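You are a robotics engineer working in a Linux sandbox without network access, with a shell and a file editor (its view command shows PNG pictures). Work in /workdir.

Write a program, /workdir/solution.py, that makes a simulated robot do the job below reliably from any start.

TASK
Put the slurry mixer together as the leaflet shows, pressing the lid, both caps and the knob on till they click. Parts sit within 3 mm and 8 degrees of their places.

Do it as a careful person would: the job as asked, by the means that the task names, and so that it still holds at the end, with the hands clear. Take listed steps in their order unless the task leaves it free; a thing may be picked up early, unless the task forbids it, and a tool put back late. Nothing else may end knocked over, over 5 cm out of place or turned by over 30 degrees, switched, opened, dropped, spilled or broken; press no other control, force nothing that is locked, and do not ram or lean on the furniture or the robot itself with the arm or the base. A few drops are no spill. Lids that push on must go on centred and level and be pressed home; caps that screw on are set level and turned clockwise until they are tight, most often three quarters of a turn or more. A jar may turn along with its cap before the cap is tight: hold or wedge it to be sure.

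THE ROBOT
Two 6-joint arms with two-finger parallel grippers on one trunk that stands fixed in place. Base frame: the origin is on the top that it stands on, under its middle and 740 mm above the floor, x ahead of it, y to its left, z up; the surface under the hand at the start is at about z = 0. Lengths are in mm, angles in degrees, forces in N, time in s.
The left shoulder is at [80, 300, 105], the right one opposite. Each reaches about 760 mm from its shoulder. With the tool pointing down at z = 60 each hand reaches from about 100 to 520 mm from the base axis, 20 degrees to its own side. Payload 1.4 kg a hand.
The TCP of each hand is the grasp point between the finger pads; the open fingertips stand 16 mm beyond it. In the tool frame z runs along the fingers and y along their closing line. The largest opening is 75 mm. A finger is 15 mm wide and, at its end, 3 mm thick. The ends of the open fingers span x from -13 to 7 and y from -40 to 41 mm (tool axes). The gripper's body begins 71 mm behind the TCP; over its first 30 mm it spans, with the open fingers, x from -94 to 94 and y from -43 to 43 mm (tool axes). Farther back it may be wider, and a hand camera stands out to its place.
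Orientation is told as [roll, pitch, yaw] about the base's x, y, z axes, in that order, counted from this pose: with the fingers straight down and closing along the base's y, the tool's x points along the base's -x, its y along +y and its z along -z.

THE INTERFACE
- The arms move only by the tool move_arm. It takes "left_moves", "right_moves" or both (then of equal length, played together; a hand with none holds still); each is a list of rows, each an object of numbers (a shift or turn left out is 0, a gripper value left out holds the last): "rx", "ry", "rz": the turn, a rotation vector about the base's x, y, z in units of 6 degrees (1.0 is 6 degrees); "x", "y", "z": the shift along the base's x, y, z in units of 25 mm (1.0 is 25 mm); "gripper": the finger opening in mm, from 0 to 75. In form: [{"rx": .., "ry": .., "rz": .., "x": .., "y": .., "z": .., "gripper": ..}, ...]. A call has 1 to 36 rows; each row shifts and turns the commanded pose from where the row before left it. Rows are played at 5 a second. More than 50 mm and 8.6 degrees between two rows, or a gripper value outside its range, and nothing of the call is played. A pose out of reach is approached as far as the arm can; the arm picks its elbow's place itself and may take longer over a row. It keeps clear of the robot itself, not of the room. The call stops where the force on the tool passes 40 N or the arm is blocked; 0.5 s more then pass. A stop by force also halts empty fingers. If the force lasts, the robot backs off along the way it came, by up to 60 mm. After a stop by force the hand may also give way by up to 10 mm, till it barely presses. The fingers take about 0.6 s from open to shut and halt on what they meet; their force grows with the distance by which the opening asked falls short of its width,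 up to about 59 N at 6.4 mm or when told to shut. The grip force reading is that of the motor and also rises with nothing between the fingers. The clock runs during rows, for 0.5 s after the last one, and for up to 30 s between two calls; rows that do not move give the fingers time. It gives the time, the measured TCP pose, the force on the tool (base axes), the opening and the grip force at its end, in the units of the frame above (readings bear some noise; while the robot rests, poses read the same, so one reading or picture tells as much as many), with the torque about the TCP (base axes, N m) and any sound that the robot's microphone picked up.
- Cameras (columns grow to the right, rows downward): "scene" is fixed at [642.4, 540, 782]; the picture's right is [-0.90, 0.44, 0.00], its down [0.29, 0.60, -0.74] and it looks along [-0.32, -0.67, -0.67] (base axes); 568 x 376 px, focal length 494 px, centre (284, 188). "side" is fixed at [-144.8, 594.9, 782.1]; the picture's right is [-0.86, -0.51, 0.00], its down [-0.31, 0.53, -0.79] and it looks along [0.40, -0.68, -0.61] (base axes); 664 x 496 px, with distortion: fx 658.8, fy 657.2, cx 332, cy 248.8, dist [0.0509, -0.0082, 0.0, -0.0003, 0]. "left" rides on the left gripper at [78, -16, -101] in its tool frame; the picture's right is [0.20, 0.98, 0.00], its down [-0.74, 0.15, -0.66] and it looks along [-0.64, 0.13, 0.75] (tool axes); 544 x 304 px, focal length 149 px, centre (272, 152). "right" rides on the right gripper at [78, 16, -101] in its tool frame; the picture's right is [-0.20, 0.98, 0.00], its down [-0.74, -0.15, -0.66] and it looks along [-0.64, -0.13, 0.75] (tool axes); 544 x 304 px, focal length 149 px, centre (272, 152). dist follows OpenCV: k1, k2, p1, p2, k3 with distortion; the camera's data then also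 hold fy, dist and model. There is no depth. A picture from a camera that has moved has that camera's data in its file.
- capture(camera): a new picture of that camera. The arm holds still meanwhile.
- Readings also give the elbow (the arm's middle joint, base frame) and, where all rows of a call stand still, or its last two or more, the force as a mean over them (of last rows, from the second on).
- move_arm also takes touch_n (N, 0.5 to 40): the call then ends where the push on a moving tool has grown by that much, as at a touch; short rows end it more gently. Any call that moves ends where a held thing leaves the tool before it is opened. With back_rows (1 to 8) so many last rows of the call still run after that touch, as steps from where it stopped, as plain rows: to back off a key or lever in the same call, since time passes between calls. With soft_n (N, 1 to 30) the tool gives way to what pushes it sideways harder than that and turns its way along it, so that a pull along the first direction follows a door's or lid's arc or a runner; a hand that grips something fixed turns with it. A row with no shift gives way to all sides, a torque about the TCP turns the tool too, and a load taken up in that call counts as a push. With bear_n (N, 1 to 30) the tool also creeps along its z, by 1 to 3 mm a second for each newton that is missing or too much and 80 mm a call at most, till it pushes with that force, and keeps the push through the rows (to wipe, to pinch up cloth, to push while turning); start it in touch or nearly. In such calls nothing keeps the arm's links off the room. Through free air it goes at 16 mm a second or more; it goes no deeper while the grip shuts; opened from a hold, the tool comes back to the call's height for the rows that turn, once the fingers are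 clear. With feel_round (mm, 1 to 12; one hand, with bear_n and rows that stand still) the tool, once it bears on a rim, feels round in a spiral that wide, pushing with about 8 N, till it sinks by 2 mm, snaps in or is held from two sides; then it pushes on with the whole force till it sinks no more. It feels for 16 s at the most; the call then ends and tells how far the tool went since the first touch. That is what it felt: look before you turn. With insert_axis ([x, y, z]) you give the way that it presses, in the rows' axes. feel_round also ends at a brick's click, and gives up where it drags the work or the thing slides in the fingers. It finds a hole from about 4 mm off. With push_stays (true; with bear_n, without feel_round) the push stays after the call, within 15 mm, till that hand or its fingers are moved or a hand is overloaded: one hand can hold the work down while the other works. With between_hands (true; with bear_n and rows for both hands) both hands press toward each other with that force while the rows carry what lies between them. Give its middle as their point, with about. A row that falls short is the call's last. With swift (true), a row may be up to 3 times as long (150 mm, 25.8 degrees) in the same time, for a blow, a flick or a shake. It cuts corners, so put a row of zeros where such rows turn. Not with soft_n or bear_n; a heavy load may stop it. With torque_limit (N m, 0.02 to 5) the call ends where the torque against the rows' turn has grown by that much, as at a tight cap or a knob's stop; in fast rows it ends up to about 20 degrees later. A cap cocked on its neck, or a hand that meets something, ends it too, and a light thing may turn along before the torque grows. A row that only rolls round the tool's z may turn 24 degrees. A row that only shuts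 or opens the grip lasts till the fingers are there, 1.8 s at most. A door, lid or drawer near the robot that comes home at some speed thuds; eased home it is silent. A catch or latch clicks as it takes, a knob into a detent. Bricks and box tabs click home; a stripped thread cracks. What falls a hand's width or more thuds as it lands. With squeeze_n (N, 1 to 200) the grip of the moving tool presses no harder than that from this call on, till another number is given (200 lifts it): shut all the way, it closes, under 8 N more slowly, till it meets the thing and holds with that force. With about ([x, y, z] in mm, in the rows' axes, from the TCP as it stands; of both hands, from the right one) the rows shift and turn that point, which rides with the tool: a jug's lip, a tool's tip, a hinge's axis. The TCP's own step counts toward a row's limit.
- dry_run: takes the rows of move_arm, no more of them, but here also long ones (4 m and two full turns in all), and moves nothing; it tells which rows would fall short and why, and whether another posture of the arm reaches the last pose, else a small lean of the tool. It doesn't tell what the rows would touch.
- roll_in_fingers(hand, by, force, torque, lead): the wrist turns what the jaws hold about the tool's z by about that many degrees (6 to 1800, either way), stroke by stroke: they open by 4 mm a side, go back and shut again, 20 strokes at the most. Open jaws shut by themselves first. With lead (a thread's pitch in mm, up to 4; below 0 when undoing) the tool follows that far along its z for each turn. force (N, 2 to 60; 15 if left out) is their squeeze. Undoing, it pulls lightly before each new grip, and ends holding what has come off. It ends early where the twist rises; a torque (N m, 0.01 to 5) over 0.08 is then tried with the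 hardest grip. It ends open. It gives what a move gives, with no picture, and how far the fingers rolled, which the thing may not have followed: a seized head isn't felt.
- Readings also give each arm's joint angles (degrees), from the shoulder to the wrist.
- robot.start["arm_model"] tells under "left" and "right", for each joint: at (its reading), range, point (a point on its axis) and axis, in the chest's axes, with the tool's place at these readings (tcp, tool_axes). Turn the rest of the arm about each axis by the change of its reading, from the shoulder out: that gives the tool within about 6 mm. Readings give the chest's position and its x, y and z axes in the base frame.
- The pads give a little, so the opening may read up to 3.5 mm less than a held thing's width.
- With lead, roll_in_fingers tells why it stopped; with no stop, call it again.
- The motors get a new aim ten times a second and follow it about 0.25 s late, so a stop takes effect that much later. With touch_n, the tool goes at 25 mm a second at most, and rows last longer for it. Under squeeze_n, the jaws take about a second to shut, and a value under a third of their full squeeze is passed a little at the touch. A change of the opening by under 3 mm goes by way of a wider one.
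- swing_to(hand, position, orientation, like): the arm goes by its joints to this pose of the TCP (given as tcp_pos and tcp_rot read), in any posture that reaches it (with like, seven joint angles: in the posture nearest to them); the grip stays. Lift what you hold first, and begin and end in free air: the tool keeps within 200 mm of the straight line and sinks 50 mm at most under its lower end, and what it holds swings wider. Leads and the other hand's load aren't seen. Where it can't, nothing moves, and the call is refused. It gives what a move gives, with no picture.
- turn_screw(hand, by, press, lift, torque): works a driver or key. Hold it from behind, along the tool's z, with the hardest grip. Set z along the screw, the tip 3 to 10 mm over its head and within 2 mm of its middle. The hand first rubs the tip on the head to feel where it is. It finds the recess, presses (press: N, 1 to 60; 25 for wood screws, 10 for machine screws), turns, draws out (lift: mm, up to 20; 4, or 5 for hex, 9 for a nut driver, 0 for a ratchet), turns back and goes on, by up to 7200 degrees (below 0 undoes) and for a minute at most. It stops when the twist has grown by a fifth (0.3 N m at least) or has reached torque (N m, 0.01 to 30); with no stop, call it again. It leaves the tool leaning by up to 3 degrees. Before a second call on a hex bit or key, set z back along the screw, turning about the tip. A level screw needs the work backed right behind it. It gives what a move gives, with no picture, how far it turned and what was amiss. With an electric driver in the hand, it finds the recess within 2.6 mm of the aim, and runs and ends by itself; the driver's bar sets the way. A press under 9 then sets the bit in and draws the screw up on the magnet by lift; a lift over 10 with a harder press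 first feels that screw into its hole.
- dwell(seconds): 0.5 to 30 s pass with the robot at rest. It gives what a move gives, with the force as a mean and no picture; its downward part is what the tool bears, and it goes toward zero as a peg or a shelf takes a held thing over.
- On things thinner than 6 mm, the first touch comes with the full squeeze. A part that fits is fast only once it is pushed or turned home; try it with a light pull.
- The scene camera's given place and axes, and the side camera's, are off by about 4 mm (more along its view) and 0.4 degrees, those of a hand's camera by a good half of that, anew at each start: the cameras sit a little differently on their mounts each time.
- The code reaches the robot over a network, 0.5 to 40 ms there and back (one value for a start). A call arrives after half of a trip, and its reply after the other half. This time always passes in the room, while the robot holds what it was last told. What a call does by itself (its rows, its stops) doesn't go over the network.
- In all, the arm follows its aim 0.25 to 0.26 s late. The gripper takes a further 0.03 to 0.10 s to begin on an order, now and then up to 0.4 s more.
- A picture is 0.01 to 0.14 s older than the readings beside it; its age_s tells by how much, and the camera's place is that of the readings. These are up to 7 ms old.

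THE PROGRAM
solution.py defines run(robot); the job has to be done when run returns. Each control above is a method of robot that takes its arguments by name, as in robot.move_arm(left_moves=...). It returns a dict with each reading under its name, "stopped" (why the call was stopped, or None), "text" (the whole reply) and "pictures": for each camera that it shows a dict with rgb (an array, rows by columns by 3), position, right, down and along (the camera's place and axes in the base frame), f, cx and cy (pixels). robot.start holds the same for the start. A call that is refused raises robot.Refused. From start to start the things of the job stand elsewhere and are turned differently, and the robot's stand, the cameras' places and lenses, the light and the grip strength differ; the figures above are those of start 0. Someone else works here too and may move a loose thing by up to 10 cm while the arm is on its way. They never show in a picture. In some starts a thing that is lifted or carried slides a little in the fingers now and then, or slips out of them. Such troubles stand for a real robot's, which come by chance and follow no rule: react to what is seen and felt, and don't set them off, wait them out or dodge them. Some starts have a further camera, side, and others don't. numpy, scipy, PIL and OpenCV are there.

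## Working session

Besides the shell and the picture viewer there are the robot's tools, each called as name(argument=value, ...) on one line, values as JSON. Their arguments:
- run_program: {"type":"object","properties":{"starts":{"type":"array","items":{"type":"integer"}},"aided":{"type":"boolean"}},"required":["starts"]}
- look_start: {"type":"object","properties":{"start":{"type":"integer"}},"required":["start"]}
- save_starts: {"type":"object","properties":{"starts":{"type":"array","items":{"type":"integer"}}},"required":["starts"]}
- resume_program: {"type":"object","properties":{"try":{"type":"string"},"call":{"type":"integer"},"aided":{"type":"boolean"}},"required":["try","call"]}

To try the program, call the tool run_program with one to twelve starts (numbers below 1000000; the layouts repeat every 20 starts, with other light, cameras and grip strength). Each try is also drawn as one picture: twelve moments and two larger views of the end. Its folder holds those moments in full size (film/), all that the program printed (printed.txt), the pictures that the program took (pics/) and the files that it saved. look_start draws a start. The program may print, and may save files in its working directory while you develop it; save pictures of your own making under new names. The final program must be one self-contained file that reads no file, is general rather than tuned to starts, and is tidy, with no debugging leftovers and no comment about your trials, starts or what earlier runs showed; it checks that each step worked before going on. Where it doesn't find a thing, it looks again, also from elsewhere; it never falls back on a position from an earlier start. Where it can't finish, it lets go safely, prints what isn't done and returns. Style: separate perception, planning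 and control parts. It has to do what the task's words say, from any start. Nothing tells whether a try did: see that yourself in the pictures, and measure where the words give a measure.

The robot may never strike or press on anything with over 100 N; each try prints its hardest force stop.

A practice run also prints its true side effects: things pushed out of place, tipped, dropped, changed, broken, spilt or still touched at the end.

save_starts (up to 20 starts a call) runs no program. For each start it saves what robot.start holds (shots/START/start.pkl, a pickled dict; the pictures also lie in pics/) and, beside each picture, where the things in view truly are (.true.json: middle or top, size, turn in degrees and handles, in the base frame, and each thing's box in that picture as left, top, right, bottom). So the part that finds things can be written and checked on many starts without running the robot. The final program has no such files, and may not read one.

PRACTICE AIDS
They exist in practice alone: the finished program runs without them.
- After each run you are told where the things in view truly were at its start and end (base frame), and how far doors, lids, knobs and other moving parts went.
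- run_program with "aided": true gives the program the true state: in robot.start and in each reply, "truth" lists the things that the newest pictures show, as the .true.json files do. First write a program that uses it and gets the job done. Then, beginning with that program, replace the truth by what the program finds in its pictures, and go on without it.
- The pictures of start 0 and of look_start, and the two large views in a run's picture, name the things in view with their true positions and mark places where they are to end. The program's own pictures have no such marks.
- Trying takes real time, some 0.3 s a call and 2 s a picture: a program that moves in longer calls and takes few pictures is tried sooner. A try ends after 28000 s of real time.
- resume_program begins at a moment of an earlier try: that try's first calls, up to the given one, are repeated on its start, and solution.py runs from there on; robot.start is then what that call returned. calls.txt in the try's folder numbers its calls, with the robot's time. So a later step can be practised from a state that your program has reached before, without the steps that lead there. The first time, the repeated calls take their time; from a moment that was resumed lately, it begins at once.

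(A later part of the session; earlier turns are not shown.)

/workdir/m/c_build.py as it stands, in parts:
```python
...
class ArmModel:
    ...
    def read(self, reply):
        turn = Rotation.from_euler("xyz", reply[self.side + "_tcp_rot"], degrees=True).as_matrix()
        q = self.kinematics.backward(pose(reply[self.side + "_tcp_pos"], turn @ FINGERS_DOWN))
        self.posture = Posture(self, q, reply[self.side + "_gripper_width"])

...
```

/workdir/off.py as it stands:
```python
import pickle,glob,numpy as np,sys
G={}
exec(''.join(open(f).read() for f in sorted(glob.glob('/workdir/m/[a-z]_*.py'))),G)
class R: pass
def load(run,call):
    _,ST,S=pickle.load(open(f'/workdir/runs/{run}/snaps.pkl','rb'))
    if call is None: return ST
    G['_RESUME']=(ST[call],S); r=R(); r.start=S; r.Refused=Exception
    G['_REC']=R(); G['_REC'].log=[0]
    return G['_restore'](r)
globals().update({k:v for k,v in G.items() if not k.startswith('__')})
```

```bash
cd /workdir && python3 - <<'EOF'
import pickle,re,collections
L=pickle.load(open('runs/039_start247/log.pkl','rb'))
N=open('runs/039_start247/notes.txt').read().split('\n')
for l in N:
    w=l.split()
    if len(w)>1 and w[1]=='grasp' and int(w[0])>=229:
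        i=int(w[0])+1
        t=L[i][2].get('text','') if L[i][0]=='dry_run' else '-'
        print(re.sub(' +',' ',l)[:75],'|',t.replace('\n',' ')[:0], re.findall(r'row \d+: [^)]*?degrees',t)[-1:] or t[:80])
EOF
```

```text
229 grasp spout cap 32.14 True tilt 10 [ 81. -37. 151. 54. 92. 27.] [ 37. 1 |  ["row 30: the arm would meet the robot's body; short by 10.0 mm and 2.0 degrees"]
232 grasp spout cap 30.52 True tilt -10 [ 72. -12. 142. 58. 84. 17.] [ 47.  |  every row is in reach
268 grasp spout cap 36.25 True tilt 10 [108. -34. 150. 52. 93. 31.] [ 37. 1 |  every row is in reach
305 grasp spout cap 36.34 True tilt 10 [108. -34. 150. 52. 93. 31.] [ 37. 1 |  every row is in reach
342 grasp spout cap 36.48 True tilt 10 [108. -33. 150. 52. 93. 31.] [ 37. 1 |  every row is in reach
379 grasp spout cap 33.00 True tilt 20 [120. -32. 149. 62. 107. 96.] [ 33.  |  every row is in reach
390 grasp spout cap 32.93 True tilt 10 [105. -33. 149. 59. 97. 80.] [ 37. 1 |  ["row 16: the arm would meet the robot's body; short by 16.0 mm and 3.0 degrees"]
393 grasp spout cap 36.02 True tilt 10 [107. -33. 149. 52. 93. 30.] [ 37. 1 |  ["row 32: the arm would meet the robot's body; short by 14.0 mm and 2.0 degrees"]
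396 grasp spout cap 29.78 True tilt -10 [ 87. -15. 144. 56. 81. 40.] [ 48.  |  ["row 32: the arm would meet the robot's body; short by 16.0 mm and 4.0 degrees"]
399 grasp spout cap 32.89 True tilt 10 [107. -33. 149. 52. 94. 37.] [ 37. 1 |  ["row 22: the arm would meet the robot's body; short by 17.0 mm and 3.0 degrees"]
402 grasp spout cap 32.49 True tilt 15 [109. -33. 149. 60. 73. -88.] [ 35.  |  ["row 32: the arm would meet the robot's body; short by 18.0 mm and 3.0 degrees"]
405 grasp spout cap 29.25 True tilt 10 [116. -33. 149. 56. 78. -66.] [ 37.  |  ["row 32: the arm would meet the robot's body; short by 5.0 mm and 1.0 degrees"]
408 grasp spout cap 33.41 True tilt 15 [112. -33. 149. 60. 102. 88.] [ 35.  |  ["row 12: the arm would meet the robot's body; short by 15.0 mm and 2.0 degrees"]
411 grasp spout cap 31.56 True tilt 15 [ 109. -31. 148. 63. 73. -103.] [ 35 |  ["row 32: the arm would meet the robot's body; short by 14.0 mm and 3.0 degrees"]
414 grasp spout cap 32.96 True tilt 20 [119. -32. 149. 62. 107. 95.] [ 33.  |  ["row 10: the arm would meet the robot's body; short by 16.0 mm and 2.0 degrees"]
417 grasp spout cap 26.37 True tilt -35 [ 73. 9. 136. 62. 69. 28.] [ 58. 19 |  ["row 30: the arm would meet the robot's body; short by 5.0 mm and 2.0 degrees"]
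420 grasp spout cap 29.94 True tilt 10 [116. -33. 149. 61. 78. -96.] [ 37.  |  ["row 32: the arm would meet the robot's body; short by 15.0 mm and 2.0 degrees"]
423 grasp spout cap 31.73 True tilt 10 [108. -33. 149. 51. 91. 23.] [ 37. 1 |  ["row 32: the arm would meet the robot's body; short by 8.0 mm and 1.0 degrees"]
426 grasp spout cap 27.87 True tilt -25 [ 66. -10. 147. 57. 69. 46.] [ 55.  |  ["row 30: the arm would meet the robot's body; short by 19.0 mm and 5.0 degrees"]
429 grasp spout cap 32.19 True tilt 10 [116. -33. 149. 60. 78. -88.] [ 37.  |  ["row 32: the arm would meet the robot's body; short by 13.0 mm and 2.0 degrees"]
432 grasp spout cap 31.13 True tilt 10 [116. -33. 149. 57. 78. -73.] [ 37.  |  ["row 32: the arm would meet the robot's body; short by 10.0 mm and 2.0 degrees"]
435 grasp spout cap 31.90 True tilt 10 [116. -33. 149. 59. 78. -81.] [ 37.  |  ["row 32: the arm would meet the robot's body; short by 15.0 mm and 2.0 degrees"]
438 grasp spout cap 32.86 True tilt 20 [102. -32. 149. 62. 68. -95.] [ 33.  |  ["row 32: the arm would meet the robot's body; short by 21.0 mm and 4.0 degrees"]
441 grasp spout cap 32.67 True tilt 20 [ 102. -30. 148. 63. 68. -103.] [ 33 |  ["row 32: the arm would meet the robot's body; short by 20.0 mm and 4.0 degrees"]
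444 grasp spout cap 29.24 True tilt 30 [ 87. -29. 149. 64. 58. -104.] [ 44. |  ["row 30: the arm would meet the robot's body; short by 7.0 mm and 2.0 degrees"]
447 grasp spout cap 31.66 True tilt 15 [112. -34. 149. 59. 102. 80.] [ 35.  |  ["row 13: the arm would meet the robot's body; short by 13.0 mm and 2.0 degrees"]
450 grasp spout cap 32.90 True tilt 25 [126. -30. 148. 64. 112. 103.] [ 31. |  ["row 12: the arm would meet the robot's body; short by 14.0 mm and 2.0 degrees"]
453 grasp spout cap 28.90 True tilt -10 [ 81. -22. 148. 57. 79. 56.] [ 48.  |  ["row 27: the arm would meet the robot's body; short by 7.0 mm and 2.0 degrees"]
456 grasp spout cap 30.73 True tilt 10 [114. -33. 149. 53. 81. -44.] [ 37.  |  every row is in reach
503 grasp spout cap 33.33 True tilt 10 [107. -33. 150. 52. 94. 38.] [ 37. 1 |  every row is in reach
541 grasp spout cap 33.10 True tilt 20 [120. -32. 149. 62. 107. 96.] [ 33.  |  every row is in reach
552 grasp spout cap 31.53 True tilt 10 [105. -34. 149. 60. 97. 88.] [ 37. 1 |  ["row 13: the arm would meet the robot's body; short by 9.0 mm and 1.0 degrees"]
555 grasp spout cap 33.47 True tilt 15 [112. -34. 149. 60. 102. 88.] [ 35.  |  ["row 10: the arm would meet the robot's body; short by 5.0 mm and 1.0 degrees"]
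558 grasp spout cap 32.93 True tilt 20 [102. -31. 149. 62. 67. -96.] [ 33.  |  ["row 32: the arm would meet the robot's body; short by 21.0 mm and 4.0 degrees"]
561 grasp spout cap 32.99 True tilt 25 [127. -30. 148. 64. 112. 103.] [ 31. |  ["row 10: the arm would meet the robot's body; short by 4.0 mm and 0.0 degrees"]
564 grasp spout cap 32.33 True tilt 25 [ 95. -29. 148. 64. 63. -104.] [ 31. |  ["row 30: the arm would meet the robot's body; short by 5.0 mm and 1.0 degrees"]
567 grasp spout cap 32.33 True tilt 15 [112. -33. 149. 62. 102. 95.] [ 35.  |  ["row 10: the arm would meet the robot's body; short by 7.0 mm and 1.0 degrees"]
570 grasp spout cap 27.93 True tilt -25 [ 69. -7. 145. 58. 70. 42.] [ 55. 1 |  ["row 30: the arm would meet the robot's body; short by 13.0 mm and 3.0 degrees"]
573 grasp spout cap 32.86 True tilt 10 [106. -33. 150. 52. 93. 37.] [ 37. 1 |  ["row 20: the arm would meet the robot's body; short by 4.0 mm and 1.0 degrees"]
576 grasp spout cap 33.04 True tilt 20 [120. -32. 149. 62. 107. 95.] [ 33.  |  ["row 8: the arm would meet the robot's body; short by 4.0 mm and 0.0 degrees"]
579 grasp spout cap 30.32 True tilt 15 [109. -33. 149. 58. 73. -80.] [ 35.  |  ["row 32: the arm would meet the robot's body; short by 16.0 mm and 3.0 degrees"]
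582 grasp spout cap 33.18 True tilt 20 [120. -31. 148. 64. 107. 103.] [ 33. |  ["row 8: the arm would meet the robot's body; short by 6.0 mm and 1.0 degrees"]
585 grasp spout cap 32.52 True tilt 15 [109. -33. 149. 60. 72. -88.] [ 35.  |  ["row 32: the arm would meet the robot's body; short by 18.0 mm and 3.0 degrees"]
588 grasp spout cap 32.18 True tilt 10 [116. -32. 149. 60. 77. -88.] [ 37.  |  ["row 32: the arm would meet the robot's body; short by 17.0 mm and 3.0 degrees"]
591 grasp spout cap 32.19 True tilt 25 [127. -33. 149. 62. 112. 95.] [ 31.  |  ["row 12: the arm would meet the robot's body; short by 13.0 mm and 2.0 degrees"]
594 grasp spout cap 29.79 True tilt 15 [112. -35. 150. 57. 102. 72.] [ 35.  |  ["row 15: the arm would meet the robot's body; short by 15.0 mm and 2.0 degrees"]
597 grasp spout cap 32.74 True tilt 20 [ 102. -30. 148. 63. 68. -103.] [ 33 |  ["row 11: the arm can't take that pose from this posture; short by 25.0 mm and 10.0 degrees"]
600 grasp spout cap 28.30 True tilt 10 [114. -33. 149. 54. 79. -52.] [ 37.  |  every row is in reach
643 grasp spout cap 33.31 True tilt 20 [120. -32. 149. 62. 107. 96.] [ 33.  |  every row is in reach
654 grasp spout cap 23.88 True tilt 15 [111. -38. 151. 52. 97. 41.] [ 35. 1 |  ["row 30: the arm would meet the robot's body; short by 5.0 mm and 1.0 degrees"]
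657 grasp spout cap 32.50 True tilt 15 [111. -39. 152. 50. 94. 26.] [ 35. 1 |  ["row 23: the arm would meet the robot's body; short by 14.0 mm and 2.0 degrees"]
660 grasp spout cap 32.56 True tilt 25 [ 95. -29. 148. 63. 63. -103.] [ 31. |  ["row 30: the arm would meet the robot's body; short by 6.0 mm and 1.0 degrees"]
663 grasp spout cap 33.14 True tilt 20 [102. -31. 149. 61. 67. -95.] [ 33.  |  ["row 30: the arm would meet the robot's body; short by 4.0 mm and 1.0 degrees"]
666 grasp spout cap 31.37 True tilt 10 [105. -33. 149. 56. 97. 65.] [ 37. 1 |  ["row 17: the arm would meet the robot's body; short by 14.0 mm and 2.0 degrees"]
669 grasp spout cap 28.61 True tilt -25 [ 83. 2. 136. 61. 75. 26.] [ 55. 17 |  ["row 32: the arm would meet the robot's body; short by 8.0 mm and 2.0 degrees"]
672 grasp spout cap 31.11 True tilt 10 [114. -32. 149. 53. 80. -45.] [ 37.  |  every row is in reach
722 grasp spout cap 36.40 True tilt 10 [108. -33. 150. 52. 93. 31.] [ 37. 1 |  every row is in reach
759 grasp spout cap 31.81 True tilt 25 [ 94. -29. 149. 64. 63. -105.] [ 31. |  every row is in reach
768 grasp spout cap 31.45 True tilt 10 [115. -33. 149. 59. 78. -81.] [ 37.  |  ["row 17: the arm would meet the robot's body; short by 12.0 mm and 2.0 degrees"]
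771 grasp spout cap 26.17 True tilt -35 [ 69. 7. 139. 61. 67. 31.] [ 58. 19 |  ["row 28: the arm would meet the robot's body; short by 8.0 mm and 2.0 degrees"]
774 grasp spout cap 32.07 True tilt 15 [112. -32. 148. 62. 102. 96.] [ 35.  |  right hand would fall short: row 17, 18, 19, 20, 30, 31, 32, 33, 34, 35 (row 17:
777 grasp spout cap 28.69 True tilt -15 [ 77. -17. 147. 57. 75. 51.] [ 50.  |  ["row 28: the arm would meet the robot's body; short by 6.0 mm and 1.0 degrees"]
780 grasp spout cap 32.92 True tilt 20 [120. -30. 148. 64. 107. 103.] [ 33. |  ["row 30: the arm would meet the robot's body; short by 15.0 mm and 2.0 degrees"]
783 grasp spout cap 32.70 True tilt 20 [101. -32. 149. 62. 68. -97.] [ 33.  |  ["row 10: the arm would meet the robot's body; short by 24.0 mm and 5.0 degrees"]
786 grasp spout cap 31.75 True tilt 25 [127. -32. 149. 62. 112. 96.] [ 31.  |  ["row 30: the arm would meet the robot's body; short by 16.0 mm and 2.0 degrees"]
789 grasp spout cap 31.72 True tilt 10 [115. -33. 149. 60. 78. -89.] [ 37.  |  ["row 17: the arm would meet the robot's body; short by 15.0 mm and 3.0 degrees"]
792 grasp spout cap 32.30 True tilt 15 [108. -33. 149. 61. 73. -89.] [ 35.  |  ["row 14: the arm would meet the robot's body; short by 19.0 mm and 4.0 degrees"]
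795 grasp spout cap 27.34 True tilt -15 [ 74. -20. 149. 57. 74. 56.] [ 50.  |  ["row 28: the arm would meet the robot's body; short by 10.0 mm and 2.0 degrees"]
798 grasp spout cap 31.66 True tilt 15 [112. -39. 152. 51. 94. 27.] [ 35. 1 |  ["row 30: the arm would meet the robot's body; short by 16.0 mm and 3.0 degrees"]
801 grasp spout cap 29.37 True tilt 10 [107. -33. 149. 54. 94. 45.] [ 37. 1 |  ["row 30: the arm would meet the robot's body; short by 18.0 mm and 3.0 degrees"]
804 grasp spout cap 27.68 True tilt 10 [114. -33. 149. 55. 80. -52.] [ 37.  |  every row is in reach
```

```bash
cd /workdir && ls runs/039_start247/film; sed -n 272,276p runs/039_start247/calls.txt; python3 - <<'EOF'
import sys; sys.path.insert(0,'/workdir')
from off import *
import pickle,cv2
job=load('039_start247',229); s=job.scene
L=pickle.load(open('runs/039_start247/log.pkl','rb'))
print(s.right.kinematics.foot, s.right.kinematics.points)
for i in (274,385,386): print(i,L[i][2]['pictures'].keys())
ims=[]
for i in (273,384):
    p=L[i][2]['pictures']['right']['rgb']; ims.append(cv2.resize(np.asarray(p)[...,::-1],None,fx=2,fy=2))
cv2.imwrite('v/b.png',np.vstack(ims))
for i in (272,274,275,385,386,387):
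    rows=L[i][1]['right_moves']
    print(i,np.sum([[r[k] for k in('x','y','z','rx','ry','rz')] for r in rows],0)*[25,25,25,6,6,6],L[i][2]['right_tcp_pos'],L[i][2]['right_joint angles'],L[i][2]['right_ft_force'],L[i][2]['right_wrist_torque'])
EOF
```

```text
00_0s.png
01_39s.png
02_88s.png
03_193s.png
04_281s.png
05_400s.png
06_559s.png
07_773s.png
08_1010s.png
09_1247s.png
10_1461s.png
11_1697s.png
272 643.1 s move_arm
273 643.2 s capture
274 647.1 s move_arm
275 648.5 s move_arm
276 652.2 s move_arm
[  60. -300.    0.] [[  60. -300.   64.]
 [  80. -300.  105.]
 [  80. -300.  369.]
 [ 325. -300.  429.]
 [ 325. -300.  355.]
 [ 325. -300.  355.]]
274 dict_keys([])
385 dict_keys([])
386 dict_keys([])
272 [-136.    -44.4   -67.3    -8.67    2.36   30.12] [-2.8, -155.8, 77.3] [108.2, -29.5, 0.0, 136.4, 60.8, 92.8, 31.1] [-0.3, -0.2, 0.3] [0.01, 0.03, -0.01]
274 [  8.9  -18.1  -35.5    0.09  -0.16  -0.04] [4.0, -165.3, 45.6] [107.1, -34.0, 0.0, 145.8, 53.8, 92.8, 30.0] [-0.4, 0.8, 0.9] [-0.05, -0.12, 0.04]
275 [0. 0. 0. 0. 0. 0.] [2.9, -164.6, 45.7] [107.1, -34.0, 0.0, 145.8, 53.5, 92.5, 30.1] [-0.3, 1.2, 1.1] [0.06, -0.01, 0.01]
385 [  7.7  -16.7  -34.4   -0.09   0.03  -0.  ] [-3.7, -169.4, 45.5] [119.1, -33.1, 0.0, 145.0, 64.4, 107.4, 95.2] [-1.3, -0.5, 0.7] [-0.01, -0.08, -0.06]
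386 [ 0.6  -1.1  -0.6  -0.28 -0.15 -0.  ] [-3.9, -169.5, 44.4] [119.1, -32.7, 0.0, 145.0, 64.3, 107.4, 95.2] [-2.1, -0.6, 0.3] [0.01, -0.09, -0.02]
387 [ 1.5  -2.6  -0.8  -0.63 -0.36  0.11] [-4.0, -170.0, 44.1] [119.3, -32.4, 0.0, 144.9, 64.5, 107.3, 95.3] [-2.5, 2.5, 1.4] [0.0, -0.02, 0.02]
```

View /workdir/v/b.png

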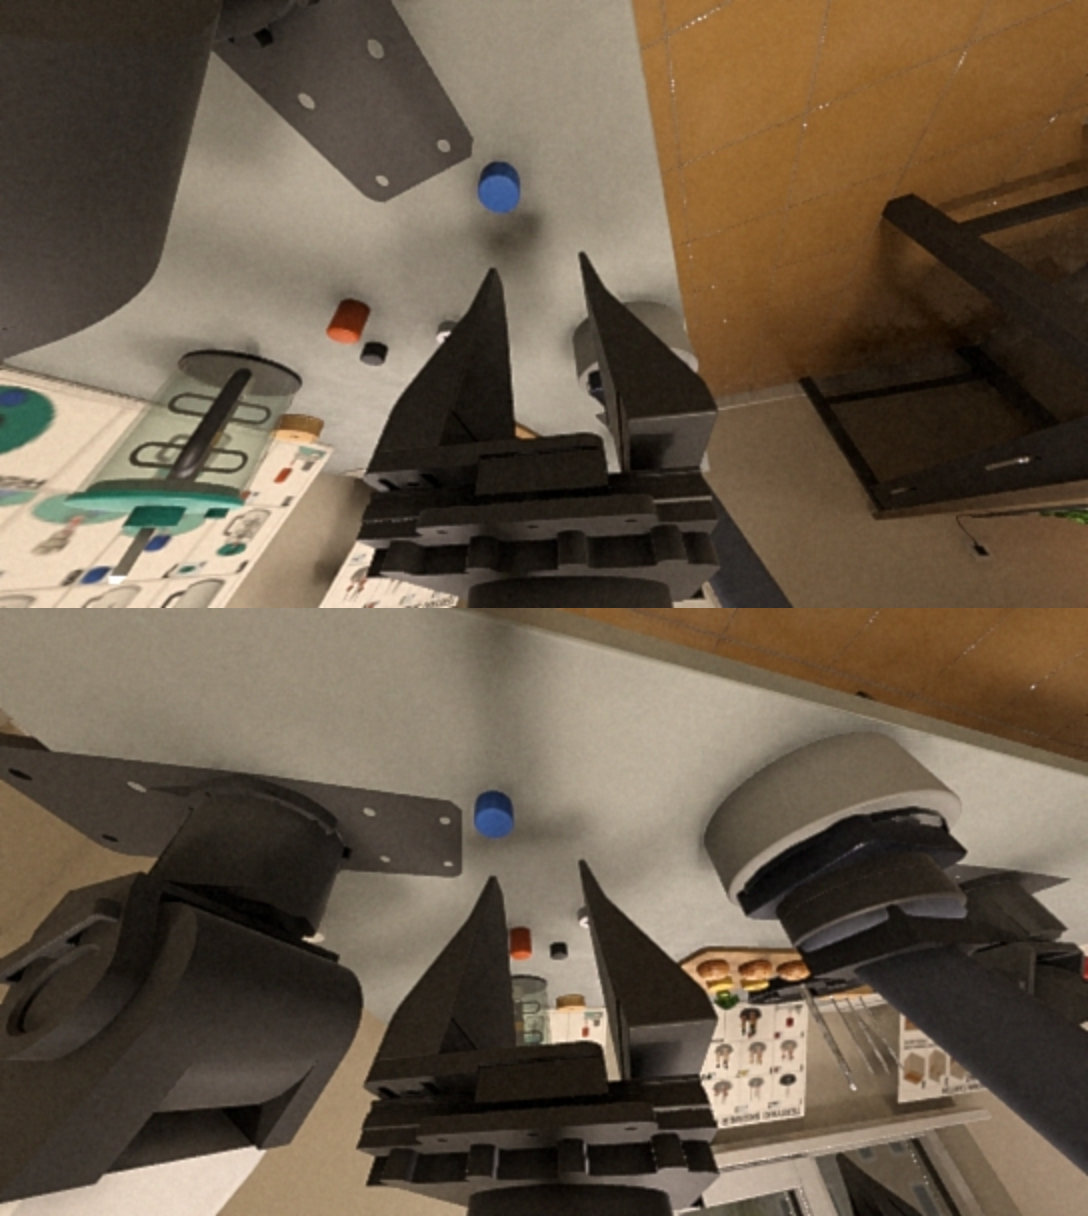

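```bash
cd /workdir && cat > /tmp/el.py <<'EOF'
import pickle,glob,numpy as np
for f in sorted(glob.glob('runs/03[0-9]*/log.pkl')):
    st=int(f.split('start')[1].split('/')[0])%20
    if st not in (2,3,4,7,8,9,11,12): continue
    L=pickle.load(open(f,'rb'))
    N={}
    for l in open(f.replace('log.pkl','notes.txt')):
        w=l.split()
        if len(w)>1 and w[1] in('down','settle') and w[0].isdigit(): N[int(w[0])]=' '.join(w[2:])
    for i,(n,kw,o) in enumerate(L):
        q=o.get('right_joint angles')
        if n=='move_arm' and q and q[3]>143.5 and i in N: print(f[5:-8],i,q,N[i][:22])
EOF
timeout 550 python3 /tmp/el.py
```

```text
030_start104 202 [58.4, -33.3, 0.0, 144.3, 51.7, 73.8, -47.2] [ 0.42 0.41 0.03 0.03 
030_start104 204 [58.3, -32.8, 0.0, 147.5, 48.1, 73.8, -47.1] [ 1.13 -0.23 0.01 0.12
030_start107 176 [10.2, -27.2, 0.0, 145.0, 63.8, 113.7, 96.7] [-0.04 -0.15 -0.84 0.0
030_start107 178 [10.3, -26.3, 0.0, 147.7, 60.4, 113.6, 97.4] [ 0.19 0.04 0.52 -0.16
030_start107 377 [-25.3, -26.4, 0.0, 146.7, 62.0, 87.9, 19.1] [ 0.5 -0.11 0.29 -0.58
030_start107 512 [58.5, -31.3, 0.0, 145.4, 41.0, 99.1, 24.9] [-0.33 0.86 0.4 0.13 -
030_start107 514 [58.9, -30.4, 0.0, 148.8, 37.0, 99.4, 25.1] [-1.05 -0.43 -0.83 -0.
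030_start111 211 [70.4, -21.9, 0.0, 144.8, 31.6, 86.3, -5.4] [-0.08 0.34 -0.5 0.01 
030_start111 295 [10.5, -32.2, 0.0, 144.9, 61.1, 112.1, 71.9] [-0.35 2.15 -0.37 0.24
030_start111 297 [10.1, -33.7, 0.0, 149.1, 56.4, 112.1, 69.2] [-0.01 1.26 0.56 0.09 
030_start111 348 [33.3, -24.8, 0.0, 145.8, 53.0, 112.8, 73.1] [-0.48 -0.09 0.07 -0.2
031_start104 193 [58.3, -33.2, 0.0, 144.2, 51.8, 73.9, -46.7] [ 0.35 -0.63 0.12 -0.0
031_start104 195 [58.3, -32.5, 0.0, 147.6, 47.9, 73.9, -46.9] [ 0.04 -0.41 -0.92 -0.
031_start107 142 [10.2, -27.4, 0.0, 144.8, 64.4, 113.7, 97.2] [-0.85 -0.12 0.29 -0.0
031_start107 144 [10.0, -26.5, 0.0, 147.6, 60.5, 113.6, 97.0] [-0.17 -0.34 0.93 -0.2
031_start107 305 [-30.0, -21.3, 0.0, 145.6, 62.8, 85.8, 20.7] [-0.35 0.34 -0.15 -0.2
031_start107 435 [58.8, -31.0, 0.0, 145.4, 40.7, 99.4, 25.0] [ 0.84 0.99 0.61 0.03 
031_start107 437 [58.3, -30.2, 0.0, 148.5, 37.0, 98.9, 25.1] [ 0.22 0.23 0. 0.07 0.
031_start122 400 [6.6, -14.2, 0.0, 143.6, 24.9, 90.1, 0.5] [ 0.62 0.24 0.68 0.07 
031_start122 478 [41.0, -41.4, 0.0, 150.8, 56.1, 106.9, 40.0] [-1.13 0.88 0.73 0.24 
031_start122 480 [40.4, -40.9, 0.0, 154.5, 52.3, 106.9, 39.4] [-0.96 -1.17 -0.1 -0.0
031_start122 481 [40.3, -40.6, 0.0, 154.2, 52.0, 106.7, 39.1] [ 0.63 0.71 1.22 0.33 
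032_start142 138 [-8.0, -0.5, 0.0, 145.0, 66.2, 74.0, 32.4] [-0.85 -0.01 -0.48 0.0
032_start142 362 [7.4, -16.9, 0.0, 145.1, 26.6, 91.4, 2.5] [-0.13 0.26 -0.19 -0.0
032_start142 434 [41.2, -41.3, 0.0, 150.6, 56.4, 107.2, 40.3] [-0.98 -0.09 -0.13 0.2
032_start142 436 [40.1, -40.9, 0.0, 154.0, 52.3, 106.4, 38.9] [ 0.44 -0.2 -0.18 0.1 
032_start143 127 [52.9, -25.3, 0.0, 145.3, 35.2, 96.0, 10.5] [ 0.14 1.16 0.52 0.23 
032_start143 129 [53.2, -24.0, 0.0, 147.9, 31.4, 96.3, 10.7] [-0.59 1.63 1.06 0.04 
032_start143 130 [52.8, -24.2, 0.0, 148.3, 31.1, 96.4, 10.9] [ 0.33 -0.12 0.2 0.12 
032_start143 234 [34.8, -33.4, 0.0, 148.7, 43.8, 105.9, 32.0] [-0.18 1.32 0.12 0.38 
032_start143 236 [34.4, -32.3, 0.0, 151.9, 39.4, 105.9, 31.4] [ 0.48 0.51 0.01 0.05 
032_start143 269 [48.1, -30.3, 0.0, 143.6, 71.4, 115.8, 101.9] [ 0.54 1.28 0.81 0.29 
032_start143 271 [48.1, -29.4, 0.0, 146.9, 67.4, 116.0, 101.4] [ 0.56 0.74 -0.75 0.02
032_start143 387 [88.7, -36.6, 0.0, 148.2, 46.7, 106.0, 33.9] [ 0.26 -0.39 -0.52 0. 
032_start143 389 [88.8, -35.9, 0.0, 151.2, 42.8, 106.0, 33.9] [ 0.38 1.18 0.07 0.19 
032_start144 170 [58.4, -33.5, 0.0, 144.2, 52.3, 73.5, -47.2] [-0.39 -0.3 -0.1 -0.22
032_start144 172 [58.6, -32.8, 0.0, 147.2, 48.8, 73.5, -47.1] [-1.28 -0.95 0.14 -0.2
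032_start144 173 [58.5, -33.0, 0.0, 147.3, 48.3, 73.5, -47.2] [ 0.34 0.53 0.54 0.33 
032_start147 167 [10.5, -27.5, 0.0, 144.6, 64.1, 114.0, 96.3] [ 0.69 -0.23 1.52 -0.1
032_start147 169 [10.2, -26.1, 0.0, 147.6, 60.3, 113.9, 97.3] [ 0.4 -0.72 0.66 -0.33
032_start147 386 [-23.8, -26.0, 0.0, 146.3, 62.2, 87.3, 17.5] [ 1.61 0.54 0.21 0.63 
032_start147 387 [-23.5, -26.6, 0.0, 146.2, 62.5, 87.4, 17.8] [ 1.7 0.74 1.57 0.33 -
032_start147 388 [-23.4, -26.3, 0.0, 146.3, 62.2, 87.7, 17.8] [ 1.48 0.13 0.7 0.1 -0
032_start147 389 [-23.5, -26.2, 0.0, 146.6, 62.1, 87.9, 17.6] [-0.11 0.18 -0.66 0.1 
032_start147 543 [58.1, -31.2, 0.0, 145.9, 40.0, 99.2, 24.6] [ 0.4 -0.28 -0.46 0.32
032_start147 545 [58.6, -30.3, 0.0, 148.9, 36.4, 99.7, 24.9] [ 0.9 -1.84 0.06 -0.07
032_start147 546 [58.6, -30.6, 0.0, 149.0, 36.3, 99.3, 24.9] [ 0.02 -0.78 0.76 0.44
032_start148 153 [70.0, -24.2, 0.0, 144.9, 40.5, 102.0, 26.7] [ 0.54 -0.06 -0.15 -0.
032_start148 237 [20.6, -23.1, 0.0, 144.2, 43.5, 96.0, 15.5] [ 0.75 0.72 0.35 0.05 
032_start148 239 [20.5, -22.0, 0.0, 147.3, 39.2, 96.0, 15.5] [-0.53 0.09 -0.27 0.24
032_start148 312 [61.0, -35.8, 0.0, 148.4, 57.5, 112.5, 58.8] [ 0.49 -0.43 -0.32 0.3
032_start148 314 [61.7, -34.6, 0.0, 151.0, 54.2, 112.7, 59.9] [ 0.04 0.25 0.86 0.25 
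032_start148 351 [44.0, -17.5, 0.0, 145.5, 30.6, 91.0, 2.5] [ 1.25 1.22 0.81 0.41 
032_start148 352 [44.2, -17.8, 0.0, 145.5, 30.9, 91.3, 2.4] [ 0.84 0.25 1.39 0.13 
032_start149 178 [36.1, -20.4, 0.0, 144.5, 29.2, 95.6, 6.3] [ 0.18 -0.03 0.76 0.13
032_start149 180 [36.1, -18.5, 0.0, 147.1, 24.9, 95.6, 6.4] [-0.02 0.54 0.04 -0.05
032_start149 400 [11.2, -31.2, 0.0, 144.2, 66.1, 115.1, 79.0] [-0.04 0.71 -1. 0.34 -
032_start149 402 [11.1, -30.6, 0.0, 147.2, 62.6, 115.1, 79.2] [ 0.45 0.67 -0.29 0.19
032_start151 190 [69.8, -22.2, 0.0, 144.8, 32.0, 85.4, -6.8] [-0.83 0.17 -0.32 -0.0
032_start151 269 [1.1, -38.0, 0.0, 147.5, 53.5, 100.2, 32.9] [ 0.73 0.76 -0.01 0.17
032_start151 271 [1.6, -36.8, 0.0, 150.3, 50.4, 100.9, 34.5] [ 0.55 0.57 -0.19 -0.0
032_start151 312 [32.5, -26.9, 0.0, 144.0, 55.8, 113.0, 72.1] [-0.78 -0.53 -0.32 -0.
032_start151 314 [32.6, -25.1, 0.0, 146.4, 52.1, 112.5, 71.8] [-0.99 -0.21 -0.29 -0.
035_start162 168 [23.7, -20.5, 0.0, 144.1, 66.2, 88.6, 21.4] [-0.62 -1.02 0.16 0.04
035_start162 170 [23.6, -19.5, 0.0, 147.2, 62.3, 88.5, 21.4] [-0.42 -0.02 -0.57 -0.
035_start162 511 [41.4, -41.5, 0.0, 150.5, 56.7, 106.9, 40.6] [-1.41 1.24 -0.32 0.32
035_start162 513 [40.6, -41.0, 0.0, 154.0, 52.8, 106.8, 39.5] [-1.05 -0.22 -1.7 -0.3
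035_start163 115 [54.4, -25.4, 0.0, 145.0, 36.6, 99.4, 17.5] [-0.59 0.81 -0.51 -0.0
035_start163 117 [54.4, -24.2, 0.0, 147.6, 32.8, 99.8, 17.5] [-0.26 0.6 0.86 -0.17 
035_start163 229 [33.0, -33.7, 0.0, 148.3, 44.4, 104.7, 31.1] [ 0.43 1.04 0.37 0.28 
035_start163 231 [33.3, -32.7, 0.0, 151.4, 40.6, 105.0, 31.2] [ 0.35 0.81 0.65 0.21 
035_start163 264 [47.8, -29.5, 0.0, 146.2, 68.7, 115.8, 102.5] [ 0.37 0.32 0.13 -0.01
035_start163 376 [89.1, -37.3, 0.0, 147.6, 48.2, 105.5, 34.1] [-1.2 0.42 -0.33 0. 0.
035_start163 378 [89.4, -36.7, 0.0, 150.7, 44.3, 105.5, 34.2] [-1.52 1.06 0.59 0.2 0
035_start163 379 [89.1, -36.8, 0.0, 150.8, 44.3, 105.8, 34.0] [ 0.38 0.1 0.01 0.07 -
035_start164 83 [53.5, -36.5, 0.0, 146.4, 50.3, 68.5, -50.5] [ 1.86 2.26 1.8 0.52 -
035_start164 84 [53.6, -36.9, 0.0, 146.6, 50.6, 68.7, -50.7] [ 1.55 0.4 1.28 0.37 -
035_start164 86 [53.7, -36.1, 0.0, 149.9, 46.7, 68.5, -50.6] [ 0.28 0.78 0.33 0.17 
035_start167 124 [10.1, -26.7, 0.0, 144.5, 64.0, 113.9, 98.0] [ 2.22 -0.13 1. -0.16 
035_start167 126 [10.3, -25.7, 0.0, 147.7, 60.0, 113.8, 97.8] [ 0.6 -0.84 0.62 -0.36
035_start167 289 [-22.4, -26.2, 0.0, 146.0, 62.7, 88.3, 18.1] [ 1.07 -0.18 2.9 -0.18
035_start167 290 [-22.5, -26.4, 0.0, 146.2, 62.5, 88.2, 17.8] [ 1.27 -0.53 2.57 -0.1
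035_start167 291 [-22.0, -25.9, 0.0, 146.0, 62.9, 88.8, 18.3] [-0.42 -0.25 2.58 -0.4
035_start167 292 [-22.6, -26.1, 0.0, 146.2, 62.5, 88.4, 17.7] [ 0.38 -0.91 1.81 -0.2
035_start167 308 [2.8, -18.4, 0.0, 144.3, 22.2, 89.1, 0.2] [-0.49 -0.04 -1.48 -0.
035_start167 428 [57.8, -31.3, 0.0, 145.8, 40.4, 98.7, 24.8] [ 0.17 -0.58 1.09 0.31
035_start167 430 [58.2, -30.3, 0.0, 149.0, 36.2, 99.0, 24.9] [ 0.52 -1.06 0.87 0.18
035_start169 124 [34.3, -20.4, 0.0, 144.8, 28.5, 91.2, -0.3] [-0.07 1.49 0.78 0.38 
035_start169 126 [34.5, -18.9, 0.0, 147.5, 24.3, 91.5, -0.3] [-0.5 0.53 0.81 0.11 -
035_start169 305 [-17.5, -27.9, 0.0, 146.7, 63.4, 65.8, -89.0] [-0.9 0.12 -0.52 -0.18
035_start169 452 [57.4, -18.2, 0.0, 143.6, 32.1, 89.2, -3.5] [ 0.2 -0.13 -0.14 0.19
036_start168 168 [76.2, -25.1, 0.0, 145.9, 41.5, 113.1, 45.8] [ 0.74 0.94 1. 0.04 -0
036_start168 318 [20.4, -23.2, 0.0, 143.8, 44.0, 96.0, 15.3] [ 1.25 0.33 1.64 0.3 -
036_start168 320 [20.5, -21.6, 0.0, 146.7, 39.8, 96.0, 15.4] [ 0.7 0.12 0.3 0.11 -0
036_start168 396 [62.7, -32.4, 0.0, 146.5, 60.3, 113.9, 68.5] [-1.38 0.75 -0.53 0.05
036_start168 398 [62.6, -31.9, 0.0, 149.6, 56.4, 114.0, 68.7] [-0.69 0.3 -0.03 0.25 
036_start168 437 [44.3, -17.9, 0.0, 145.6, 31.3, 91.3, 2.5] [-0.59 -0.09 0.13 0.15
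036_start171 184 [70.2, -22.5, 0.0, 145.0, 32.1, 86.1, -5.5] [-0.09 -0.15 -0.01 0.0
036_start171 267 [-18.5, -32.9, 0.0, 145.3, 61.2, 63.7, -77.2] [-0.18 -0.32 -0.26 0.1
036_start171 269 [-18.0, -32.7, 0.0, 148.7, 57.1, 63.8, -75.8] [-0.18 0.97 -0.07 0.23
036_start171 314 [32.4, -25.5, 0.0, 146.3, 52.1, 112.1, 71.3] [-0.54 0.25 -0.14 0.12
036_start171 402 [16.6, -17.4, 0.0, 143.7, 27.7, 89.1, 0.1] [-0.84 0.22 -2.65 0.22
036_start171 403 [16.5, -17.6, 0.0, 143.8, 27.7, 88.9, 0.2] [-1.24 0.52 -2.36 0.42
036_start172 120 [-1.8, -7.5, 0.0, 144.1, 61.7, 79.0, 31.4] [-1.75 0.43 0.12 -0.19
036_start172 121 [-1.9, -7.5, 0.0, 143.7, 61.8, 79.1, 31.5] [ 0.46 0.16 0.75 -0.36
036_start172 245 [34.1, -38.3, 0.0, 151.0, 46.2, 102.8, 34.7] [ 1.29 0.22 1.36 0.14 
036_start172 247 [34.9, -37.5, 0.0, 154.4, 42.3, 103.4, 35.5] [ 0.36 -0.34 0.54 0.1 
036_start172 329 [35.8, -22.7, 0.0, 145.0, 59.3, 62.8, -88.4] [-1.05 -1.07 -0.74 -0.
036_start172 330 [35.6, -23.0, 0.0, 145.0, 59.2, 62.9, -88.6] [ 0.05 -1.15 -0.5 -0.1
036_start182 92 [52.3, -18.4, 0.0, 145.6, 23.2, 79.7, -14.3] [ 1.25 1.03 0.37 0.38 
036_start182 93 [52.3, -18.7, 0.0, 145.4, 23.8, 79.7, -14.3] [ 0.62 0.61 1.9 0.38 -
036_start187 117 [10.6, -28.3, 0.0, 145.0, 63.3, 113.6, 93.3] [0.6 0.78 0.45 0.21 0.
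036_start187 119 [10.4, -27.5, 0.0, 148.1, 59.5, 113.6, 93.8] [ 0.33 -0.15 -0.28 0.0
036_start187 274 [-25.9, -27.1, 0.0, 146.4, 63.3, 87.8, 23.4] [-0.27 0.38 -0.36 0.09
036_start187 413 [59.0, -30.9, 0.0, 145.5, 40.4, 99.5, 25.4] [-0.14 0.68 0.43 0.18 
036_start187 415 [58.9, -30.1, 0.0, 148.6, 36.5, 99.5, 25.5] [ 0.08 0.17 0.11 0.07 
037_start182 93 [52.6, -18.7, 0.0, 145.8, 23.1, 79.9, -14.4] [ 1.2 1.2 1.05 0.48 -0
037_start182 94 [52.6, -18.5, 0.0, 145.6, 23.4, 79.8, -14.2] [ 0.5 1.14 0.82 0.2 -0
037_start182 240 [22.9, -20.9, 0.0, 144.7, 65.5, 88.2, 22.6] [ 0.4 -0.88 0.66 0.18 
037_start182 242 [22.2, -20.2, 0.0, 148.0, 62.1, 88.2, 24.2] [ 0.01 -0.94 -0.87 0.1
037_start182 519 [8.4, -14.5, 0.0, 143.8, 25.4, 95.1, 8.2] [-0.18 -0.54 0.08 -0.1
037_start182 558 [37.0, -18.4, 0.0, 143.8, 29.6, 90.8, 1.0] [ 1.09 -0.7 0.06 -0.17
037_start182 560 [37.2, -16.6, 0.0, 146.5, 24.7, 90.8, 1.6] [ 0.39 0.87 0.85 0.38 
037_start182 598 [40.5, -41.0, 0.0, 150.5, 56.2, 106.7, 39.7] [ 0.52 0.74 1.53 0.31 
037_start182 600 [40.7, -40.5, 0.0, 154.0, 52.6, 106.8, 39.7] [-0.21 -0.51 -0.39 -0.
037_start204 84 [53.5, -37.1, 0.0, 146.6, 50.9, 68.3, -50.7] [-0.08 0.94 1.06 0.3 -
037_start204 86 [53.8, -36.4, 0.0, 149.8, 46.7, 68.3, -50.6] [ 0.47 1.41 1.14 0.44 
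037_start204 87 [53.7, -36.3, 0.0, 149.9, 46.8, 68.6, -50.6] [ 1.08 0.53 0.62 0.16 
037_start207 126 [10.4, -27.0, 0.0, 144.9, 64.0, 113.9, 96.5] [-0.37 0.57 -0.05 -0.3
037_start207 128 [10.3, -25.7, 0.0, 147.8, 60.6, 113.9, 97.6] [-0.94 -0.2 0.26 -0.55
037_start207 314 [-30.2, -21.7, 0.0, 146.0, 62.8, 86.0, 20.2] [-1.89 0.67 -0.52 -0.2
037_start207 315 [-30.0, -21.8, 0.0, 145.8, 62.5, 86.0, 20.3] [ 0.06 -0.44 -0.39 -0.
037_start207 498 [58.9, -31.0, 0.0, 145.6, 40.3, 99.4, 25.1] [-0.46 1.82 1.12 0.33 
037_start207 500 [58.7, -30.0, 0.0, 149.0, 36.3, 99.4, 25.1] [-0.36 -0.19 -0.63 0.0
037_start208 178 [55.4, -24.9, 0.0, 146.1, 41.7, 68.9, -41.6] [-0.27 0.76 -0.13 0.01
037_start208 271 [20.6, -23.4, 0.0, 144.0, 43.7, 96.2, 15.7] [ 1.55 0.59 1.12 0.04 
037_start208 273 [20.5, -21.9, 0.0, 147.1, 39.4, 96.2, 16.0] [ 0.19 0.15 -0.02 0.05
037_start208 350 [17.9, -20.4, 0.0, 144.4, 39.2, 77.6, -28.0] [-0.58 0.27 -1.73 0.05
037_start208 392 [62.4, -33.4, 0.0, 147.2, 59.8, 114.1, 67.8] [-0.5 -0.03 -1.37 -0.0
037_start208 394 [63.0, -31.8, 0.0, 149.6, 56.5, 114.3, 69.5] [-0.88 0.71 0.3 -0.03 
037_start208 441 [44.3, -17.9, 0.0, 145.6, 31.0, 91.4, 3.3] [-0.18 0.41 0.01 0.2 -
037_start209 128 [36.0, -20.1, 0.0, 144.3, 29.3, 95.8, 6.7] [-0.17 0.77 -0.01 -0.1
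037_start209 130 [36.2, -18.4, 0.0, 146.8, 25.1, 95.9, 7.3] [-0.09 1.37 -0.16 0.14
037_start209 318 [-17.9, -30.2, 0.0, 143.9, 66.3, 66.0, -84.6] [-0.49 0.02 -1. -0.13 
037_start209 320 [-17.8, -29.7, 0.0, 147.0, 62.5, 66.0, -83.7] [-0.22 -0.2 -0.33 -0.0
038_start211 200 [70.1, -22.6, 0.0, 144.6, 32.5, 86.1, -5.8] [-0.04 0.16 0.93 0.1 0
038_start211 299 [6.8, -41.6, 0.0, 148.9, 54.5, 105.9, 40.6] [-0.91 1.34 0.46 0.4 -
038_start211 301 [6.1, -41.3, 0.0, 152.2, 50.5, 106.0, 39.7] [ 1.02 -0.73 0.45 0.08
038_start211 346 [32.4, -25.3, 0.0, 146.0, 52.5, 112.4, 71.5] [ 0.08 -0.13 -0.05 -0.
038_start212 254 [34.4, -37.8, 0.0, 150.3, 47.3, 102.8, 35.4] [0.29 0.51 0.81 0.02 0
038_start212 256 [35.3, -37.6, 0.0, 153.9, 42.9, 103.7, 36.3] [ 0.34 0.84 0.21 0.07 
038_start212 342 [36.5, -23.1, 0.0, 144.5, 59.7, 63.4, -88.1] [-0.66 -0.04 -0.38 -0.
038_start222 83 [54.5, -20.6, 0.0, 143.6, 26.3, 85.1, -6.4] [ 0.27 1.5 -0.33 0.42 
038_start222 85 [54.8, -19.3, 0.0, 146.0, 23.0, 85.4, -6.3] [-0.89 0.31 0.65 0.11 
038_start222 231 [24.5, -20.7, 0.0, 144.3, 65.4, 88.6, 21.3] [ 1.38 0.22 0.48 0.11 
038_start222 233 [24.1, -19.1, 0.0, 147.2, 61.9, 88.7, 21.9] [ 0.94 0.65 -0.89 -0.1
038_start222 572 [41.6, -41.4, 0.0, 150.2, 56.9, 107.2, 40.7] [-0.71 1.36 1.85 0.39 
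038_start222 574 [41.4, -41.0, 0.0, 153.8, 53.4, 107.2, 40.3] [-1.17 -1.2 -0.42 -0.2
038_start222 575 [41.3, -41.4, 0.0, 153.8, 52.9, 107.2, 40.3] [ 0.99 0.36 1.32 0.4 -
038_start223 120 [52.8, -26.2, 0.0, 145.5, 35.8, 95.7, 9.5] [-0.02 0.23 -0.12 0.24
038_start223 122 [52.8, -24.5, 0.0, 148.0, 32.0, 95.9, 9.5] [-0.85 -0.28 0.02 -0.2
038_start223 236 [33.6, -33.1, 0.0, 148.0, 44.6, 104.7, 31.4] [0.44 1.4 0.51 0.22 0.
038_start223 238 [33.3, -32.6, 0.0, 151.3, 40.4, 104.7, 31.2] [ 0.75 0.39 1.08 0.15 
038_start223 281 [48.5, -29.7, 0.0, 146.5, 68.7, 115.8, 103.0] [-0.82 -0.16 -0.66 0.1
039_start243 119 [53.1, -25.8, 0.0, 145.2, 35.9, 96.2, 10.5] [-0.37 0.4 -0.18 0.01 
039_start243 121 [53.3, -24.7, 0.0, 148.3, 31.7, 96.4, 10.6] [-0.92 0.42 -0.37 0.02
039_start243 241 [34.1, -33.8, 0.0, 148.6, 44.2, 105.6, 31.7] [ 0.7 0.02 -0.17 0.23 
039_start243 243 [34.2, -32.9, 0.0, 151.7, 40.1, 105.6, 31.8] [ 0.17 0.38 -0.16 0.15
039_start243 278 [48.0, -29.8, 0.0, 146.4, 68.4, 115.9, 102.0] [ 0.68 -0.31 -0.22 0.0
039_start243 398 [89.3, -37.0, 0.0, 147.2, 48.1, 105.7, 34.0] [-0.62 1.49 1.24 -0.01
039_start243 400 [88.8, -37.0, 0.0, 150.8, 44.3, 105.8, 34.1] [ 0.77 0.25 0.73 0.2 -
039_start244 81 [53.6, -36.8, 0.0, 146.7, 50.3, 68.4, -50.4] [ 0.88 1.29 0.71 0.42 
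039_start244 83 [53.3, -36.4, 0.0, 150.1, 46.9, 68.4, -50.5] [-0.07 -0.37 -0.14 0.0
039_start247 119 [10.2, -26.3, 0.0, 144.1, 65.3, 113.3, 100.6] [ 0.26 0.53 -0.06 0.13
039_start247 121 [10.3, -25.5, 0.0, 147.2, 61.2, 113.3, 100.5] [-0.16 0.28 -0.33 0.06
039_start247 274 [107.1, -34.0, 0.0, 145.8, 53.8, 92.8, 30.0] [-2.49 9.47 3.38 2.25 
039_start247 311 [107.2, -34.2, 0.0, 145.9, 53.7, 92.7, 30.1] [-2.76 9.13 3.37 2.32 
039_start247 348 [106.9, -33.9, 0.0, 146.0, 53.5, 92.8, 29.8] [-1.84 9.48 2.7 2.18 0
039_start247 385 [119.1, -33.1, 0.0, 145.0, 64.4, 107.4, 95.2] [-3.57 6.82 2.56 1.85 
039_start247 386 [119.1, -32.7, 0.0, 145.0, 64.3, 107.4, 95.2] [-3.72 6.7 1.5 1.58 0.
039_start247 463 [113.8, -34.0, 0.0, 146.2, 56.1, 80.7, -45.1] [-1.84 2.1 2.07 0.79 0
039_start247 464 [113.7, -33.5, 0.0, 146.3, 56.0, 80.1, -45.0] [-2.72 0.99 0.44 0.17 
039_start247 466 [114.7, -33.3, 0.0, 149.8, 51.1, 80.5, -43.6] [-4.59 3.49 1.5 0.6 1.
039_start247 467 [114.5, -33.5, 0.0, 150.0, 50.8, 80.4, -43.4] [-4.51 3.56 0.94 0.78 
039_start247 468 [114.8, -33.5, 0.0, 150.0, 50.9, 80.4, -43.6] [-4.68 3.19 1.14 0.76 
039_start247 469 [114.5, -33.3, 0.0, 150.0, 51.0, 80.5, -43.4] [-4.01 2.75 0.65 0.5 1
039_start247 509 [106.4, -33.9, 0.0, 145.7, 54.2, 93.3, 36.6] [-3.33 10.66 3.38 2.41
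039_start247 547 [119.6, -32.8, 0.0, 144.8, 64.8, 107.1, 95.6] [-5.23 6.69 3.04 1.36 
039_start247 548 [120.0, -32.3, 0.0, 144.7, 65.0, 107.7, 96.1] [-4.13 6.42 2.38 1.26 
039_start247 607 [113.6, -33.9, 0.0, 145.9, 56.6, 79.4, -52.3] [-2.92 5.27 3.01 1.46 
039_start247 608 [113.8, -33.5, 0.0, 146.1, 56.3, 79.1, -52.8] [-4.12 4.89 1.61 1.15 
039_start247 609 [114.2, -33.4, 0.0, 146.1, 56.3, 79.4, -52.2] [-3.86 4.44 1.18 1.1 1
039_start247 610 [114.0, -33.3, 0.0, 146.1, 56.3, 79.5, -52.2] [-3.02 4.09 1.24 0.98 
039_start247 649 [118.9, -33.0, 0.0, 145.0, 64.2, 107.1, 95.0] [-4.51 7.23 2.48 1.64 
039_start247 650 [118.9, -32.7, 0.0, 145.2, 63.9, 107.1, 94.7] [-4.86 7.2 1.19 1.44 1
039_start247 680 [114.0, -34.3, 0.0, 146.5, 56.1, 80.2, -44.9] [-3.3 0.77 1.42 0.71 1
039_start247 681 [113.7, -34.0, 0.0, 146.4, 55.8, 80.4, -45.3] [-2.61 2.9 1.5 0.93 0.
039_start247 682 [113.7, -33.5, 0.0, 146.3, 55.9, 80.4, -45.1] [-2.6 2.2 0.93 0.35 0.
039_start247 683 [113.5, -33.6, 0.0, 146.3, 55.8, 80.5, -45.0] [-2.23 2.78 1.29 0.57 
039_start247 685 [114.8, -33.6, 0.0, 150.1, 50.6, 81.1, -42.9] [-3.9 4.72 1.17 1.04 0
039_start247 686 [114.9, -33.8, 0.0, 150.3, 50.4, 80.8, -43.1] [-4.48 4.44 0.9 1.14 1
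039_start247 687 [114.5, -33.7, 0.0, 150.2, 50.7, 80.6, -43.3] [-4.05 3.9 1.27 0.83 1
039_start247 688 [115.1, -33.5, 0.0, 150.0, 50.9, 81.3, -42.7] [-3.51 3.56 1.59 0.72 
039_start247 728 [107.7, -33.6, 0.0, 145.7, 53.8, 92.7, 30.2] [-3.93 8.76 2.33 1.84 
039_start247 809 [113.8, -34.0, 0.0, 146.0, 55.9, 80.5, -51.9] [-1.47 9.06 2.24 2.36 
039_start248 158 [72.8, -30.2, 0.0, 145.2, 42.3, 105.1, 28.4] [-0.79 0.38 -0.45 -0.1
039_start248 160 [73.1, -29.5, 0.0, 148.3, 38.6, 105.2, 28.5] [-0.65 -0.7 -0.22 -0.3
039_start248 239 [20.8, -23.9, 0.0, 143.7, 44.7, 96.4, 16.2] [ 1.2 0.1 1.35 0.02 -0
039_start248 241 [20.7, -22.3, 0.0, 146.6, 40.4, 96.2, 15.8] [ 0.22 -0.08 0.32 0.01
039_start248 278 [35.6, -17.6, 0.0, 145.4, 21.3, 91.6, 3.2] [-0.42 0.81 0.43 0.04 
039_start248 326 [62.4, -35.2, 0.0, 147.4, 58.7, 112.9, 60.1] [ 0.62 0.01 -0.3 -0.09
039_start248 328 [62.7, -34.9, 0.0, 150.5, 55.3, 112.9, 60.4] [-0.02 -0.35 0.66 -0. 
039_start248 368 [44.4, -18.3, 0.0, 145.4, 31.8, 91.3, 3.1] [ 0.09 0.22 0.07 0.1 0
039_start249 122 [34.8, -20.1, 0.0, 144.8, 28.3, 93.0, 2.8] [0.2 0.5 0.3 0.16 0.03
039_start249 124 [35.2, -18.4, 0.0, 147.5, 24.0, 93.5, 2.8] [-0.38 0.02 -0.05 -0.2
039_start249 310 [11.4, -27.0, 0.0, 145.9, 64.3, 115.5, 87.0] [ 0.2 0.72 -0.91 -0.09
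039_start249 453 [57.6, -18.0, 0.0, 143.9, 31.5, 89.0, -3.6] [-0.89 -0.68 -1.25 0.0
039_start251 196 [69.9, -21.9, 0.0, 144.9, 31.6, 86.0, -5.8] [ 0.05 -0.28 -0.61 -0.
039_start251 368 [5.8, -42.6, 0.0, 149.6, 52.9, 104.1, 34.8] [ 0.51 1.01 0.63 0.24 
039_start251 370 [4.8, -42.6, 0.0, 153.2, 49.4, 104.1, 34.8] [-0.73 -0.03 -0.26 0.0
039_start251 417 [32.1, -24.9, 0.0, 146.0, 51.8, 112.2, 71.0] [0.6 0.96 0.38 0.05 0.
```

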